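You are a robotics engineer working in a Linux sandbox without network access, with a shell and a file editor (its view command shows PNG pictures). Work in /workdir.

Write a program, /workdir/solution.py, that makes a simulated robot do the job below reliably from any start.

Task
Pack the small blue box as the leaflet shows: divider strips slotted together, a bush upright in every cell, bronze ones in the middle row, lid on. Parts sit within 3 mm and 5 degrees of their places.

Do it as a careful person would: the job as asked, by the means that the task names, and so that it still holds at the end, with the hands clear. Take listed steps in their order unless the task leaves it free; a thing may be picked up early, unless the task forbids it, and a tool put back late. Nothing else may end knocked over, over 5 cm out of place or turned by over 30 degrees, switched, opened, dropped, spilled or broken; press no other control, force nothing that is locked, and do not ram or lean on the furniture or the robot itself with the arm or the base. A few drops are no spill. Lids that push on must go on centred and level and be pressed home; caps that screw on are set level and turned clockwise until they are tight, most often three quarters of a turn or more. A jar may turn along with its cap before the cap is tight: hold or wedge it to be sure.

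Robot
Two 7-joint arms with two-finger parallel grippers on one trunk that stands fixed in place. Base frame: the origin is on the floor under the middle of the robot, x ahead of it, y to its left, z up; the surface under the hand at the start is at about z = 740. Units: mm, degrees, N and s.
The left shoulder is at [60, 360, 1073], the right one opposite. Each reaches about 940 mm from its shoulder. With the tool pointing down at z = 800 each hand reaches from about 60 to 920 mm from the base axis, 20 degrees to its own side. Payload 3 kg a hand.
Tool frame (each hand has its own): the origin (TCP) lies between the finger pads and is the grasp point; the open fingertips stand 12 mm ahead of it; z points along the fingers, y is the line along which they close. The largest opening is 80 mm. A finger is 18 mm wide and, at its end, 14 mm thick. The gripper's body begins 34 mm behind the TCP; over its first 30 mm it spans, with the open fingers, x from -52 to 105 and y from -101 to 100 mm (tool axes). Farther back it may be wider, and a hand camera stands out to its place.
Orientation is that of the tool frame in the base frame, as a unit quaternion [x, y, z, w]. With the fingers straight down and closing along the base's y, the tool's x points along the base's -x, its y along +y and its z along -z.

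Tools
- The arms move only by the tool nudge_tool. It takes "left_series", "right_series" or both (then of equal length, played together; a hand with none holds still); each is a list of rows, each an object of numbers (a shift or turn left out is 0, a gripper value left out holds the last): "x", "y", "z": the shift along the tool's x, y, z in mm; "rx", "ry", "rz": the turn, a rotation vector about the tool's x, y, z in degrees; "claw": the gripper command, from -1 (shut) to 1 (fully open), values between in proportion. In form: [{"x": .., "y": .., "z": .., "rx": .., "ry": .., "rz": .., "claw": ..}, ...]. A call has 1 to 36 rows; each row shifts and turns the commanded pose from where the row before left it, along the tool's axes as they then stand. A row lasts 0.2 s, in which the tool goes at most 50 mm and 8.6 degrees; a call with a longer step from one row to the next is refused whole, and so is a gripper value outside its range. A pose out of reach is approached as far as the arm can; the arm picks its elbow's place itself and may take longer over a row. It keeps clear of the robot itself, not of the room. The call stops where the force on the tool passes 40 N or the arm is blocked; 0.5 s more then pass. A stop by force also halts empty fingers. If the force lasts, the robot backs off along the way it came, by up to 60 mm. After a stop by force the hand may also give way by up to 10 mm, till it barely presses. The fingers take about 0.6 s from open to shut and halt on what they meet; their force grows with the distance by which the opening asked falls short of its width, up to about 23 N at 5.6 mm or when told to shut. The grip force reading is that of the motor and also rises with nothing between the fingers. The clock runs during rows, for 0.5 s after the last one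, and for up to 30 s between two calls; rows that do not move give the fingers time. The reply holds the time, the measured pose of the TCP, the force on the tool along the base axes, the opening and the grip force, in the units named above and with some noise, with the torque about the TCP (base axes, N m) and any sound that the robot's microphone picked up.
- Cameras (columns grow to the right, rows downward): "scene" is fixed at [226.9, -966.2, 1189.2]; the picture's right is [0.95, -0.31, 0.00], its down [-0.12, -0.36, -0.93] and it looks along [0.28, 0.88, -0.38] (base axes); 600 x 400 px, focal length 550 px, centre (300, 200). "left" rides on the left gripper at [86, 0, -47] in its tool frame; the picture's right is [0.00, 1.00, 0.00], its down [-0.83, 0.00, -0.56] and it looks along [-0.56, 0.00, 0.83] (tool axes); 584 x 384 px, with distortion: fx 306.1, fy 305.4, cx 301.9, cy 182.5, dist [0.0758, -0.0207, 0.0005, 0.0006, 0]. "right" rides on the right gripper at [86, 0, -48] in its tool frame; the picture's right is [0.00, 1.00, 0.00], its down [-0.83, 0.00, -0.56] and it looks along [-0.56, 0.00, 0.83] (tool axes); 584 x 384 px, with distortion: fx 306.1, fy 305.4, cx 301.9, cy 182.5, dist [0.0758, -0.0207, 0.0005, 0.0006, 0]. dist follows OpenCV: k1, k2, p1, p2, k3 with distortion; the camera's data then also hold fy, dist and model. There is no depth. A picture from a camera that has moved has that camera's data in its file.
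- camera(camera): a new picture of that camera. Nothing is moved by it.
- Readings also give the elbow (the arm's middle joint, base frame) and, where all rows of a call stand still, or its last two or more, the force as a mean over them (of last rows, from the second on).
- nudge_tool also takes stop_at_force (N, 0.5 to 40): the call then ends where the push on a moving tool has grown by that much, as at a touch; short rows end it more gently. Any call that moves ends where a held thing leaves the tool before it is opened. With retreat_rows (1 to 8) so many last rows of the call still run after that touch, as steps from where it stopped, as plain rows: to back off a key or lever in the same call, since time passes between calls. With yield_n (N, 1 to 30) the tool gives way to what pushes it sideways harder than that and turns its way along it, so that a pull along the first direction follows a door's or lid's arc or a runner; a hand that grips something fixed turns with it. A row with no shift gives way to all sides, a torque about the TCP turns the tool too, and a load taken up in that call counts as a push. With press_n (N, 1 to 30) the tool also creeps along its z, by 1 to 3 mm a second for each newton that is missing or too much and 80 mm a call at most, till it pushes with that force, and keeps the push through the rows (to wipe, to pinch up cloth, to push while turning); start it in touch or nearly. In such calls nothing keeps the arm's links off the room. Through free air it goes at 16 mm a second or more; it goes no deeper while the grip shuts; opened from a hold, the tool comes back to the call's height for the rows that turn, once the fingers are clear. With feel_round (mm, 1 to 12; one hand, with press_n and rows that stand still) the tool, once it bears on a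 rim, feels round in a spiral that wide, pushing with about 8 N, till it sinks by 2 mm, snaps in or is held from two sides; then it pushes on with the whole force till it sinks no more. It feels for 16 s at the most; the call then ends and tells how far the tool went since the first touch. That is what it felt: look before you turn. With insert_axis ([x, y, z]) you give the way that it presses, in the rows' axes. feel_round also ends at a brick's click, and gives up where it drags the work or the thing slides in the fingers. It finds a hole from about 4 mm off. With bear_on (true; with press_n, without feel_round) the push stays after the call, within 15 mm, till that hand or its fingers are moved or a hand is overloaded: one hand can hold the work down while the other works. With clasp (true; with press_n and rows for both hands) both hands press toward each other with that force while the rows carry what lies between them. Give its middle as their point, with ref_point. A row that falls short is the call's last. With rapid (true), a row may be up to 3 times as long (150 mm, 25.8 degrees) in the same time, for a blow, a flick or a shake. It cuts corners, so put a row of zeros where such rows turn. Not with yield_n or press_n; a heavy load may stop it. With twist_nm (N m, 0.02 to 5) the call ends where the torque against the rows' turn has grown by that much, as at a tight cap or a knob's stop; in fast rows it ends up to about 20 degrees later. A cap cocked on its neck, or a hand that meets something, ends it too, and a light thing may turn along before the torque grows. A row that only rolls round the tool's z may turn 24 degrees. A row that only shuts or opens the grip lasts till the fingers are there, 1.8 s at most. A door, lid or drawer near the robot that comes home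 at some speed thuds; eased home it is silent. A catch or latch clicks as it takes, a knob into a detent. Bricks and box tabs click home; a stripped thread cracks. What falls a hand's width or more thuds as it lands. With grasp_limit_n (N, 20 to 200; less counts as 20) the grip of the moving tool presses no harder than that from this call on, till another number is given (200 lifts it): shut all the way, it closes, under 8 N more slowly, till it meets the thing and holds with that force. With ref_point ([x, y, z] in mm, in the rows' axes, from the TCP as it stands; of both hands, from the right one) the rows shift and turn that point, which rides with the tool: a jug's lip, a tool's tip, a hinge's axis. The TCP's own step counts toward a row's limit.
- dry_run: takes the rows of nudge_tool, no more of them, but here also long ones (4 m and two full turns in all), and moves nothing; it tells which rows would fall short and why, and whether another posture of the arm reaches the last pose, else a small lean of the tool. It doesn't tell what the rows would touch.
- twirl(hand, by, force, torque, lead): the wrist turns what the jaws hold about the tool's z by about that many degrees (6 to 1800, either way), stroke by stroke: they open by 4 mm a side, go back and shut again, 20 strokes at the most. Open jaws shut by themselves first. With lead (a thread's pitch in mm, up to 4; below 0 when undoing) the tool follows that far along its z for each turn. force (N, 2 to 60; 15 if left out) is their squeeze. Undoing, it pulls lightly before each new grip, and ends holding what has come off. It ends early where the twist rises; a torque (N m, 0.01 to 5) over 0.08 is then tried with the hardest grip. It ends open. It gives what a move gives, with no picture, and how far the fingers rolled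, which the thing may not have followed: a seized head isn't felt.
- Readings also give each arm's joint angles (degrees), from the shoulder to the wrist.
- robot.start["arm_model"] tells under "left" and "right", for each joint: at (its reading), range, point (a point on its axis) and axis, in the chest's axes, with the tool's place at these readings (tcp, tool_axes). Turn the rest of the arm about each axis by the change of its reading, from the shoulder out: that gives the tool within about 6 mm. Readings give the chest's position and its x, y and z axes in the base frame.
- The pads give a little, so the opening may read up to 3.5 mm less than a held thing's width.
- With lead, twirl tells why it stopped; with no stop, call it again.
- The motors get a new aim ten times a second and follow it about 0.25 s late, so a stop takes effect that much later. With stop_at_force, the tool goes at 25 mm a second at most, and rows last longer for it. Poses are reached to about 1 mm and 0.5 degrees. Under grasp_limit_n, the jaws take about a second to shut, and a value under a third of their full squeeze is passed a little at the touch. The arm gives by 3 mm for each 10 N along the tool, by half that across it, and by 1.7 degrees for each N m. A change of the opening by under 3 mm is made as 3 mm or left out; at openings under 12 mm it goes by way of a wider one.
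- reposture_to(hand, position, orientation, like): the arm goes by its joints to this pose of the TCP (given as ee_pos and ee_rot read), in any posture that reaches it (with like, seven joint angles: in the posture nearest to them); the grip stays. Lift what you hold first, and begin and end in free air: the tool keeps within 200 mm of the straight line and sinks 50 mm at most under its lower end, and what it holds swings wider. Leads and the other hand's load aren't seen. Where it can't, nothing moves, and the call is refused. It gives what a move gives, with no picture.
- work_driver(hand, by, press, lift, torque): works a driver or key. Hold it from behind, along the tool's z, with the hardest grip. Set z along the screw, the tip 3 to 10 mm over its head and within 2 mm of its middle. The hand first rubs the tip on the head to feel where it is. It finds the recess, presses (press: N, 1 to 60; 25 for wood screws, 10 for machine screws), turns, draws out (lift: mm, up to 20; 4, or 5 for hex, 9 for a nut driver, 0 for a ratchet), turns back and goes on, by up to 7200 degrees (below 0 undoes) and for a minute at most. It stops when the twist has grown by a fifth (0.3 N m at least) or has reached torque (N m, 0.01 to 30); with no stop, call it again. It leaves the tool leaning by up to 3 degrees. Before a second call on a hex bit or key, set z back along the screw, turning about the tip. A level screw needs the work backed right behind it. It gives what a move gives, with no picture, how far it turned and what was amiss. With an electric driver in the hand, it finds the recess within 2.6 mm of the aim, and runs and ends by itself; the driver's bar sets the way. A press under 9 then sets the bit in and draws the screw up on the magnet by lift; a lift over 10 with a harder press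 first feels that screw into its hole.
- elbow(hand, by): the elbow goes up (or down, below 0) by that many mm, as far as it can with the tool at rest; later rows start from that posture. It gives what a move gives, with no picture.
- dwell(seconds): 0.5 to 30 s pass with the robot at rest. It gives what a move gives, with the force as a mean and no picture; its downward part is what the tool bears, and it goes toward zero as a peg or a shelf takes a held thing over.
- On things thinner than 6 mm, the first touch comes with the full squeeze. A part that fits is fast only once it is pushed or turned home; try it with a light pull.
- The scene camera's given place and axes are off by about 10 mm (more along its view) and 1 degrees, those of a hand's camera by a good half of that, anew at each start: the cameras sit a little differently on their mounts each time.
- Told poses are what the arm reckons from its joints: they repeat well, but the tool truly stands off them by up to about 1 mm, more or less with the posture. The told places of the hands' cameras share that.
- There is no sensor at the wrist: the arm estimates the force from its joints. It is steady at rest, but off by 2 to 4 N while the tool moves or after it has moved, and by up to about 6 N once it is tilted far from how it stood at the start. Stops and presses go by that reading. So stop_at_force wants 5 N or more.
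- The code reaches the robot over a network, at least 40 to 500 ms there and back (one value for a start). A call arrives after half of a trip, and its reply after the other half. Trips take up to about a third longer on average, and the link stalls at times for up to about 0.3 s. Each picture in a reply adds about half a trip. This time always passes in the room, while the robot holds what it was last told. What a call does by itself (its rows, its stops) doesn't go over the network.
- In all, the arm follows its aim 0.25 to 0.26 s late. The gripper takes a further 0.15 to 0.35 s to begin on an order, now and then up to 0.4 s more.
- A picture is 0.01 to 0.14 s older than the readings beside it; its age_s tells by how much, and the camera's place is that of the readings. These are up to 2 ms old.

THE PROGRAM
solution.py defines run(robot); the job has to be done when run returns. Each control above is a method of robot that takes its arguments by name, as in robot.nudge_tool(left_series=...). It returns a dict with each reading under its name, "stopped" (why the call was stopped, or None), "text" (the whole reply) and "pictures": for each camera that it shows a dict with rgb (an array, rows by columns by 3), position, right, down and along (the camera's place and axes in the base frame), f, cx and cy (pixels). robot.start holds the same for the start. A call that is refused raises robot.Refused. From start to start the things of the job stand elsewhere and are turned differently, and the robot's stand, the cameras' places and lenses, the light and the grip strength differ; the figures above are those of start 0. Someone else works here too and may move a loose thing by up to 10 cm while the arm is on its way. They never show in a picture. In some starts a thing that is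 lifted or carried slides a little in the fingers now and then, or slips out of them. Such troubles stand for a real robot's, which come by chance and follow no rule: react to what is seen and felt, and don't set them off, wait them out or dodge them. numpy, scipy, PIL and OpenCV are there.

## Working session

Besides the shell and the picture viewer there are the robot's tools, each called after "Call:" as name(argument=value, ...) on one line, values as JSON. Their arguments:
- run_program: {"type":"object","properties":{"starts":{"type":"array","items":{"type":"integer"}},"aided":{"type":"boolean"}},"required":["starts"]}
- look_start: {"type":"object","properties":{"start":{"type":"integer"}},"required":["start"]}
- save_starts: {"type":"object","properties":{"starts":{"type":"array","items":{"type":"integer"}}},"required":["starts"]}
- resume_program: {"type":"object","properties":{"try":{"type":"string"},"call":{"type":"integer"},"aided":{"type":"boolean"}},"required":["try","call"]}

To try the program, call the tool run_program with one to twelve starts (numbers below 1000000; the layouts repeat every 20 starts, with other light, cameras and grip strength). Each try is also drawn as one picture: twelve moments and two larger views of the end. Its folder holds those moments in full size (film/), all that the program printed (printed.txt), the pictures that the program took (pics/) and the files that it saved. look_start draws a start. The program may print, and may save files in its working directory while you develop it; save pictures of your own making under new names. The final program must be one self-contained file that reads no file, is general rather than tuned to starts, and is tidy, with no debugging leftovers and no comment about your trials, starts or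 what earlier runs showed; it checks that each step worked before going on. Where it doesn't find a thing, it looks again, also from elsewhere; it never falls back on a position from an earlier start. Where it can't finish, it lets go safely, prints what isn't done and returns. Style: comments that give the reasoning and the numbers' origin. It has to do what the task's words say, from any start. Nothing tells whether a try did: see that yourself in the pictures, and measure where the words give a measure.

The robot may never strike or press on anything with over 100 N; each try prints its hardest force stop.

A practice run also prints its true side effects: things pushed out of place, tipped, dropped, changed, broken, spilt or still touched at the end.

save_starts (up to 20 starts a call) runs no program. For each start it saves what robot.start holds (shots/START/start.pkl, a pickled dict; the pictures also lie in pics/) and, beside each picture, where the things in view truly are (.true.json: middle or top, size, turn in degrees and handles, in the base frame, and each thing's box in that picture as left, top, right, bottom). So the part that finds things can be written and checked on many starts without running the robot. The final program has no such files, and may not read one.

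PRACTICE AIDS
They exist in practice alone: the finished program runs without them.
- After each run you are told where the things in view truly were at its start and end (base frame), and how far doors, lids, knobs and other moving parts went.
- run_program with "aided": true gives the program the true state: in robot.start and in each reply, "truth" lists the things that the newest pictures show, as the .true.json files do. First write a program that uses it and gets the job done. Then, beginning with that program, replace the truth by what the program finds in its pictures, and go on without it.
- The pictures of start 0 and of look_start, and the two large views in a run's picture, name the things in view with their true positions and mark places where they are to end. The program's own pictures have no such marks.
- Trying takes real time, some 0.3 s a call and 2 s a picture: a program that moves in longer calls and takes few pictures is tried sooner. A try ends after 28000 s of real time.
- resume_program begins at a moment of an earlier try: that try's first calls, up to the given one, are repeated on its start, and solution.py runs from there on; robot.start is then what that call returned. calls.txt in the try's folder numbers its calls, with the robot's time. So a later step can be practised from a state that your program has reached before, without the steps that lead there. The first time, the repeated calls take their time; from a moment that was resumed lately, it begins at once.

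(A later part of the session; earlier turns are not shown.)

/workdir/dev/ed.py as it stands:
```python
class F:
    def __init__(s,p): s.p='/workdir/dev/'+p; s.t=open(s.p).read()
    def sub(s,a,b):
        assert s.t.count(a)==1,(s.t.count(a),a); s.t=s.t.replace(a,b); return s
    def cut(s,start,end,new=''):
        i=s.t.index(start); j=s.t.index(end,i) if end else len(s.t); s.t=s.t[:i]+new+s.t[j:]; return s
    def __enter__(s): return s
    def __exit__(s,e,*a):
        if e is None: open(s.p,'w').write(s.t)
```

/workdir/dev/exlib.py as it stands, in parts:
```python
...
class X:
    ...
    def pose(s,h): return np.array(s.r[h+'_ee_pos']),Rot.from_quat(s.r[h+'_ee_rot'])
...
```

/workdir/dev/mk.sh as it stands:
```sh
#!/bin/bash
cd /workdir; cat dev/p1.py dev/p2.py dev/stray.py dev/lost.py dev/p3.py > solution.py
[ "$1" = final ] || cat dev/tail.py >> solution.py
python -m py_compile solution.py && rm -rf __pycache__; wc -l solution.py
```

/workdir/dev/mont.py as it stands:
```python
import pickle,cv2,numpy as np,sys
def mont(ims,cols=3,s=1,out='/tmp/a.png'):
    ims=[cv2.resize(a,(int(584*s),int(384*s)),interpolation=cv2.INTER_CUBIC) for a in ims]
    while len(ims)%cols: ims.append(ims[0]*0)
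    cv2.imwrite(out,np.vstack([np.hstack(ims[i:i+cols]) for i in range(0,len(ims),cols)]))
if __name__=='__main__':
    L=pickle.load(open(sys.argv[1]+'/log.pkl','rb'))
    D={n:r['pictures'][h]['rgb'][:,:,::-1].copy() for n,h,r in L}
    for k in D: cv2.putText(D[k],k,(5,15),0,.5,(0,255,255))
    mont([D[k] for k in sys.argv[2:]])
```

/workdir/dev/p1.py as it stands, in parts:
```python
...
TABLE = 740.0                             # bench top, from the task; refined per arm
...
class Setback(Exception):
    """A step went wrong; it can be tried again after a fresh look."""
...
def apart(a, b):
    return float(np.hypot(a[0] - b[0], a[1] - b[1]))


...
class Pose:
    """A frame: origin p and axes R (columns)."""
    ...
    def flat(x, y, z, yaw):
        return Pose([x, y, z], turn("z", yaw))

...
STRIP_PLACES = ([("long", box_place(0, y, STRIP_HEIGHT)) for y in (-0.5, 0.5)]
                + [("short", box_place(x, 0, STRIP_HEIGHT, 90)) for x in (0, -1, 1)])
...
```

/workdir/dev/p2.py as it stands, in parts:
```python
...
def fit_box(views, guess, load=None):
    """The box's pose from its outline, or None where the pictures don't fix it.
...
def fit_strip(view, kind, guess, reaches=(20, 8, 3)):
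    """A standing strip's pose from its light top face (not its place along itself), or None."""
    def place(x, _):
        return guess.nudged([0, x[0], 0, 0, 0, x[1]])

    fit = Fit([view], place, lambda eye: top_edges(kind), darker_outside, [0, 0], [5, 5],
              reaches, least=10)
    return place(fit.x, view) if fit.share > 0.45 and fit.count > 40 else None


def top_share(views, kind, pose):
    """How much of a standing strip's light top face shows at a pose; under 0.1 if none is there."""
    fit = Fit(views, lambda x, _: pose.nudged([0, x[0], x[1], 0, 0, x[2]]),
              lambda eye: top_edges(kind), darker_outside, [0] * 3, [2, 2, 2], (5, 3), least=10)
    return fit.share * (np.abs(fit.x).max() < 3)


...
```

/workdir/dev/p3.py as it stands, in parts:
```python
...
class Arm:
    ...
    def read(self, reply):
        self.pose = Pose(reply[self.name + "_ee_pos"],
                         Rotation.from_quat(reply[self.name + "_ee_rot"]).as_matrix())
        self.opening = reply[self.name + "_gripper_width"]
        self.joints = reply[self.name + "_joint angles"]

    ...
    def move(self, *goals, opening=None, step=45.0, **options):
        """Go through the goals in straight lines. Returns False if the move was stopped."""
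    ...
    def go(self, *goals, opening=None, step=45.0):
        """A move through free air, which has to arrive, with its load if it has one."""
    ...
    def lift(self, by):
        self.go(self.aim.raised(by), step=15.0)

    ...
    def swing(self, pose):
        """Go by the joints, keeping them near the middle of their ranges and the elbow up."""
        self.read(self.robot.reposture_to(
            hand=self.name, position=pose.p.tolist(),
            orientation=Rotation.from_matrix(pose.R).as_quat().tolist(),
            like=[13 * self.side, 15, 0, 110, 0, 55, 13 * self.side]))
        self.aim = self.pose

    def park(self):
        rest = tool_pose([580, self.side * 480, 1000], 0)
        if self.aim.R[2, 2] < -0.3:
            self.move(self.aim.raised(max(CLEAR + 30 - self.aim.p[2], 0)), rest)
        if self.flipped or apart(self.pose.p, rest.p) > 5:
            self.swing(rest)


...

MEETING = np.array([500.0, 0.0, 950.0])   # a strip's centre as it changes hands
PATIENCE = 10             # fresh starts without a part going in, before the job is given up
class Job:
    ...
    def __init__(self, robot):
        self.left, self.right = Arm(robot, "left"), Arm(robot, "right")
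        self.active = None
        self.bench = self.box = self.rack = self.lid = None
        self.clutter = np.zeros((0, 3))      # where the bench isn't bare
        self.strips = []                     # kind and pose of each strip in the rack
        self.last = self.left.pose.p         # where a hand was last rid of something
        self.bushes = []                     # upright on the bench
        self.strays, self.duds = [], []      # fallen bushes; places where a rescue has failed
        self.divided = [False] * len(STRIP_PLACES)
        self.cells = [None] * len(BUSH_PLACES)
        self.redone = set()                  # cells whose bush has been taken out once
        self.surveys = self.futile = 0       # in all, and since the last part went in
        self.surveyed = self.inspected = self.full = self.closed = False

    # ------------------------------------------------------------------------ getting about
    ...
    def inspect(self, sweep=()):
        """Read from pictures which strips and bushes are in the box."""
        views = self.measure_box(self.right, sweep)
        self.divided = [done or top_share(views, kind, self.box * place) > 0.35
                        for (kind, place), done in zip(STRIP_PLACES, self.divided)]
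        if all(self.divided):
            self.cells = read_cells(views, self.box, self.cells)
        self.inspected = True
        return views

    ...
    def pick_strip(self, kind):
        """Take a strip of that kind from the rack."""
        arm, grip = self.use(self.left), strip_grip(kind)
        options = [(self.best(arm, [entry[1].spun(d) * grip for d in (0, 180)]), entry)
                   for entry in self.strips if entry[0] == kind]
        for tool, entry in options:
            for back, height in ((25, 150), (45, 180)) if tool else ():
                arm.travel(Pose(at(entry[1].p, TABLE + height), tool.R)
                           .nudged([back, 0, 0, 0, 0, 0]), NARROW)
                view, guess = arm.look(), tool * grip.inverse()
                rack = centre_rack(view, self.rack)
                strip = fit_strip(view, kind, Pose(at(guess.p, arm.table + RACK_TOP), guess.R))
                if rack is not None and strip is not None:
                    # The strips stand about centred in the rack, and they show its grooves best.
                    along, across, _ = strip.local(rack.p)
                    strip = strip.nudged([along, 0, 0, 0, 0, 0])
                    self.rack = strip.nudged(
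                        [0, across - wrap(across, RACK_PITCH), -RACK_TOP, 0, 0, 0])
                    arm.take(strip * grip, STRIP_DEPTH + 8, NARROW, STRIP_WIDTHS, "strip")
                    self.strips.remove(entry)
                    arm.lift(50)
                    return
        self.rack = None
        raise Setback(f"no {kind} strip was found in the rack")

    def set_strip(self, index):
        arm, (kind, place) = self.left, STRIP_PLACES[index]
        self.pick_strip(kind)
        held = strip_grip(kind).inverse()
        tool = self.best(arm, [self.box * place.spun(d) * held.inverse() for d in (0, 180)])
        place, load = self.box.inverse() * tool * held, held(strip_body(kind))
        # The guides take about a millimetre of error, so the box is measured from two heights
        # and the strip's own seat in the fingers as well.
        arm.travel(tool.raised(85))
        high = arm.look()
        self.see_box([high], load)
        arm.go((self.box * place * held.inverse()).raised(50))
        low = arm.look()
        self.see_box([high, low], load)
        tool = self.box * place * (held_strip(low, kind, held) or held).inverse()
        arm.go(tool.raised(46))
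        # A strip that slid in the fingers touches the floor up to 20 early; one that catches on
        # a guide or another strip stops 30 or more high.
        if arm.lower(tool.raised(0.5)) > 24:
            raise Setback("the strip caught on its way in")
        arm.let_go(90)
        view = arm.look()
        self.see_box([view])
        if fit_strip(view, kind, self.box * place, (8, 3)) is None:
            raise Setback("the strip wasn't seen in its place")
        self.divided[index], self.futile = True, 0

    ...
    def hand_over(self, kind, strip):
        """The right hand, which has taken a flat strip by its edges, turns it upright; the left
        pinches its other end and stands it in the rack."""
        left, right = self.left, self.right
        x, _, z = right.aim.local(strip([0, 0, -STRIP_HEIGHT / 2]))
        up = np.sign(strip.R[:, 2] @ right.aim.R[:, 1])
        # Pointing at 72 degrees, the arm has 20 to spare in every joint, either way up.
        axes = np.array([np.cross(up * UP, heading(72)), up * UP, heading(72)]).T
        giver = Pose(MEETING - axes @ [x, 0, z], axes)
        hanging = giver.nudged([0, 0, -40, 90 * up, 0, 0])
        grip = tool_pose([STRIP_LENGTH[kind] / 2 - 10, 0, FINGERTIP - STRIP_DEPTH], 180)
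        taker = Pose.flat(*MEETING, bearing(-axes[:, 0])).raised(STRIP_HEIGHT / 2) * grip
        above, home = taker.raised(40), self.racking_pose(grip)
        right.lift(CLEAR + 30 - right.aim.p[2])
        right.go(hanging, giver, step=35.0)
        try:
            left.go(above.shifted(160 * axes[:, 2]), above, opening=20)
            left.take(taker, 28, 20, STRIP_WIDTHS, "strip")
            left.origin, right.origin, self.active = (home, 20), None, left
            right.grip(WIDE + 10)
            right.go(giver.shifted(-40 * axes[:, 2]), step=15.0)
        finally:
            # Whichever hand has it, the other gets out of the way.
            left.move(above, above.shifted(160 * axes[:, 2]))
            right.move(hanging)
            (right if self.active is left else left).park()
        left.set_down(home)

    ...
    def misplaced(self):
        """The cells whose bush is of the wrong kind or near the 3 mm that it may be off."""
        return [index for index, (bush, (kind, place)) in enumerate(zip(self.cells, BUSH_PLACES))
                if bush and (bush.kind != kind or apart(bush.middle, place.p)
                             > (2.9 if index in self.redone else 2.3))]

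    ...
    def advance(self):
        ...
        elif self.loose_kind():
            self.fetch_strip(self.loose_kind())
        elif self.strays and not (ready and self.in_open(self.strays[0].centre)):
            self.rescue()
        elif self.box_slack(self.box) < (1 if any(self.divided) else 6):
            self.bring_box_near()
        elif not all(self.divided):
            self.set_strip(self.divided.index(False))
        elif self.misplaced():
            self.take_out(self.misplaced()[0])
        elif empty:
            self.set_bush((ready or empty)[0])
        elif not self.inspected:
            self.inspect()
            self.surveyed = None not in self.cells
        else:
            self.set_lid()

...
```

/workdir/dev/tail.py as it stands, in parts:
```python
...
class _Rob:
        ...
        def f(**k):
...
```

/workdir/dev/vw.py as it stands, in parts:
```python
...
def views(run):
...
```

```bash
cd /workdir; cat > /tmp/e1.py <<'EOF'
exec(open('/workdir/dev/ed.py').read())
with F('p3.py') as f:
    f.sub('''        self.read(self.robot.reposture_to(
            hand=self.name, position=pose.p.tolist(),
            orientation=Rotation.from_matrix(pose.R).as_quat().tolist(),
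            like=[13 * self.side, 15, 0, 110, 0, 55, 13 * self.side]))
        self.aim = self.pose
''','''        try:
            self.read(self.robot.reposture_to(
                hand=self.name, position=pose.p.tolist(),
                orientation=Rotation.from_matrix(pose.R).as_quat().tolist(),
                like=[13 * self.side, 15, 0, 110, 0, 55, 13 * self.side]))
            self.aim = self.pose
        except self.robot.Refused:
            self.move(pose)
''')
    f.sub('''        if self.flipped or apart(self.pose.p, rest.p) > 5:
''','''        # With the hand pointing down, the fifth joint reads 0 unless the elbow has swung aside.
        if self.flipped or abs(self.joints[4]) > 12 or apart(self.pose.p, rest.p) > 5:
''')
    f.sub("MEETING = np.array([500.0, 0.0, 950.0])","MEETING = np.array([540.0, 0.0, 930.0])")
    f.sub("the arm has 20 to spare in every joint","the arm has 15 to spare in every joint")
    f.sub('''        right.go(hanging, giver, step=35.0)
''','''        right.go(hanging, step=35.0)
        right.swing(giver)
        right.go(giver)
''')
    f.sub('''            right.move(hanging)
''','''            right.swing(hanging)
''')
    f.sub('''        """Take a strip of that kind from the rack."""
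''','''        """Take a strip of that kind from the rack. Returns False if it stands askew there."""
''')
    f.sub('''                    arm.lift(50)
                    return
        self.rack = None
        raise Setback(f"no {kind} strip was found in the rack")
''','''                    arm.lift(50)
                    return True
        # Either the rack has been moved or, if a survey hasn't helped, the strip counts as loose.
        self.rack_doubted = not self.rack_doubted
        if self.rack_doubted:
            self.rack = None
            raise Setback(f"no {kind} strip was found in the rack")
        self.strips.remove(options[0][1])
        self.last = options[0][1][1].p
        return False
''')
    f.sub('''        self.pick_strip(kind)
        held =''','''        if not self.pick_strip(kind):
            return
        self.rack_doubted = self.inspected = False
        held =''')
    f.sub('''        self.surveyed = self.inspected = self.full = self.closed = False
''','''        self.surveyed = self.inspected = self.rack_doubted = self.full = self.closed = False
''')
    f.sub('''        self.divided = [done or top_share(views, kind, self.box * place) > 0.35
                        for (kind, place), done in zip(STRIP_PLACES, self.divided)]
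''','''        if not any(self.cells):      # bushes hide the strips
            self.divided = [top_share(views, kind, self.box * place) > 0.35
                            for kind, place in STRIP_PLACES]
''')
    f.sub('''        elif self.misplaced():
            self.take_out''','''        elif not (self.inspected or any(self.cells)):
            self.inspect()      # from straight above, a strip that sits high looks seated
        elif self.misplaced():
            self.take_out''')
with F('p2.py') as f:
    f.sub('''    return place(fit.x, view) if fit.share > 0.45 and fit.count > 40 else None
''','''    # In its place it scores 0.7 or more; shifted along itself or raised, about 0.5.
    return place(fit.x, view) if fit.share > 0.6 and fit.count > 40 else None
''')
EOF
python /tmp/e1.py; cat dev/vw.py | head -60; cat dev/rebuild.py
```

```text
import sys,pickle,json,time,os
sys.path.insert(0,'dev')
exec(open('dev/p1.py').read()+open('dev/p2.py').read()+open('dev/stray.py').read()+open('dev/lost.py').read()+open('dev/p3.py').read())
from mont import mont
np.set_printoptions(precision=2,suppress=True,linewidth=170)
class FA: pass
def views(run):
    o=[]
    for d in pickle.load(open(f'runs/{run}/views.pkl','rb')):
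        a=FA(); a.name=d['h']; a.opening=d['opening']; a.camera_error=Pose(*d['err']); a.mount=Pose(*d['mount']); a.table=d['table']; a.offset=d.get('offset',np.zeros(3)); a.balance=d['balance']
        p=dict(d['pic']); p['rgb']=cv2.imdecode(p['rgb'],1); v=View(p,a); v.who=d['who']; v.t=d['t']; v.i=len(o)
        t=d['truth']; v.truth=(t['things'] if isinstance(t,dict) else t) or []; o.append(v)
    # sweep and calibration pictures get the arm's first finished calibration
    for h in('left','right'):
        later=[v for v in o if v.arm.name==h and not v.who.startswith(('sweep','calibrate','circle<measure_box<survey','circle<measure_box<inspect'))]
        for v in o:
            if later and v.arm.name==h and v.i<later[0].i:
                w=later[0].arm; v.arm.camera_error,v.arm.table,v.arm.balance,v.arm.mount,v.arm.offset=w.camera_error,w.table,w.balance,w.mount,w.offset
    return o
def bgr(v): 
    im=v.raw[:,:,::-1].copy(); cv2.putText(im,'%d %s'%(v.i,v.who[:30]),(5,15),0,.5,(0,255,255)); return im
def dots(im,v,P,c=(0,0,255)):
    for q in v.project(P).reshape(-1,2):
        if np.abs(q).max()<2000: cv2.circle(im,(int(round(q[0])),int(round(q[1]))),1,c,-1)
    return im
if __name__=='__main__' and len(sys.argv)>1 and sys.argv[0].endswith('vw.py'):
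    ims=[]
    for a in sys.argv[1:]:
        r,ii=a.split(':'); V=views(r.replace('_','_start')); ims+=[bgr(V[int(i)]) for i in ii.split(',')]
    mont(ims,cols=3 if len(ims)>4 or len(ims)==3 else 2,s=.8 if len(ims)>6 else 1)
def ortho(vs,z=TABLE,grid=BENCH):
    tot=np.zeros((*grid.shape,3)); n=np.zeros(grid.shape)
    for v in vs:
        im,seen=v.rectified(grid.points(z)); w=seen/(distances(grid.points(z),v.camera.p)+60)**4; tot+=im*w[...,None]; n+=w
    return np.ascontiguousarray((tot/np.maximum(n,1e-30)[...,None]).clip(0,255).astype(np.uint8)[::-1,::-1,::-1])
# offline: rebuild a Job's knowledge from a run's saved pictures
exec(open('dev/vw.py').read())
class FakeRobot:
    start=pickle.load(open('shots/0/start.pkl','rb'))
def job_at(V,i):
    """i: index of the first picture of a sweep"""
    job=Job(FakeRobot); sw=V[i:i+12]; assert all(v.who.startswith('sweep') for v in sw)
    job.bench=Bench(V[:12]); job.box=spot_box(V[:12],job.bench); job.take_stock(V[:12]); job.strips=[]
    job.box=fit_box(V[i+12:i+16],spot_box(sw,job.bench)); job.divided=[True]*5
    job.cells=read_cells(V[i+12:i+16],job.box,job.cells); job.take_stock(sw); job.right.aim=tool_pose([580,-300,900],0)
    return job,sw,V[i+12:i+16]
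```

```bash
cd /workdir; cat > /tmp/t.py <<'EOF'
exec(open('dev/vw.py').read())
import glob
out=[]
for run in sorted(glob.glob('runs/02[0]_*'))+sorted(glob.glob('runs/019_*')):
    try: V=views(run[5:])
    except Exception as e: print(run,e); continue
    idx=[v.i for v in V if v.who.startswith('circle<measure_box<inspect')]
    groups=[]
    for i in idx:
        if groups and groups[-1][-1]==i-1: groups[-1].append(i)
        else: groups.append([i])
    for g in groups:
        vs=[V[i] for i in g]
        T={t['name']:t for v in vs for t in v.truth}
        b=[t for n,t in T.items() if 'box' in n and 'lid' not in n]
        if not b: continue
        b=b[0]; box=fit_box(vs,Pose.flat(*b['centre'][:2],TABLE,b['yaw']))
        if box is None: continue
        nb=sum(1 for n,t in T.items() if 'bush' in n and apart(t['centre'],box.p)<90)
        s=[]
        for kind,place in STRIP_PLACES:
            p=box*place
            there=any(kind in n and apart(t['centre'],p.p)<4 and abs(t['centre'][2]-760)<3 for n,t in T.items())
            s.append('%s%.2f'%('+' if there else '-',top_share(vs,kind,p)))
        print(run[5:],len(g),nb,*s)
EOF
timeout 550 python /tmp/t.py | grep '+'
```

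```text
020_start61 4 0 -1.00 +1.00 -0.02 -0.02 -0.03
020_start61 4 0 -1.00 +1.00 -0.02 -0.05 -0.00
020_start61 4 0 -0.95 +0.91 -0.90 -0.06 -0.00
020_start61 4 0 -0.96 +0.91 -0.85 -0.04 -0.03
020_start61 4 0 -1.00 +1.00 -0.91 -0.05 -0.00
020_start61 4 0 -1.00 +1.00 -1.00 -0.04 -0.00
020_start62 4 0 +0.79 -0.81 -0.88 -0.06 -0.05
020_start62 4 0 +1.00 -1.00 -0.99 -0.07 -0.05
020_start62 4 0 +1.00 -1.00 -1.00 -0.10 +1.00
020_start62 4 0 +1.00 -1.00 -0.99 -0.08 +0.99
020_start62 4 0 +1.00 -1.00 -0.99 -0.07 +1.00
020_start65 4 0 -1.00 +0.98 -1.00 -0.04 -0.04
020_start65 4 0 -0.98 +1.00 -1.00 -0.05 -0.05
020_start65 4 0 -0.98 +0.99 -1.00 -0.04 -0.05
020_start65 4 0 -1.00 +0.99 -1.00 -0.04 -0.03
020_start65 4 0 -0.96 +1.00 -1.00 -0.04 -0.03
019_start51 4 0 +0.97 -0.04 -0.04 -0.05 -0.11
019_start51 4 0 +1.00 -0.06 -0.03 -0.05 -0.02
019_start51 4 0 +0.99 -0.00 -0.05 -0.03 -0.00
019_start51 4 0 +0.97 -0.03 -0.04 -0.04 -0.11
019_start57 4 0 -1.00 +1.00 -0.03 -0.04 -0.09
019_start57 4 0 -1.00 +1.00 -0.03 -0.06 -0.07
019_start57 4 0 -1.00 +0.91 -0.09 -0.03 -0.06
019_start57 4 0 -0.99 +1.00 -0.04 -0.04 -0.10
019_start58 4 0 +1.00 -1.00 -0.08 -0.06 -0.06
```

```bash
cd /workdir; python - <<'EOF'
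exec(open('/workdir/dev/ed.py').read())
with F('p3.py') as f:
    f.sub("top_share(views, kind, self.box * place) > 0.35","top_share(views, kind, self.box * place) > 0.45")
with F('p2.py') as f:
    f.sub('''"""How much of a standing strip's light top face shows at a pose; under 0.1 if none is there."""''',
          '''"""How much of a standing strip's light top face shows at a pose: about 0.9, or else 0.1."""''')
EOF
dev/mk.sh
```

```text
2295 solution.py
```

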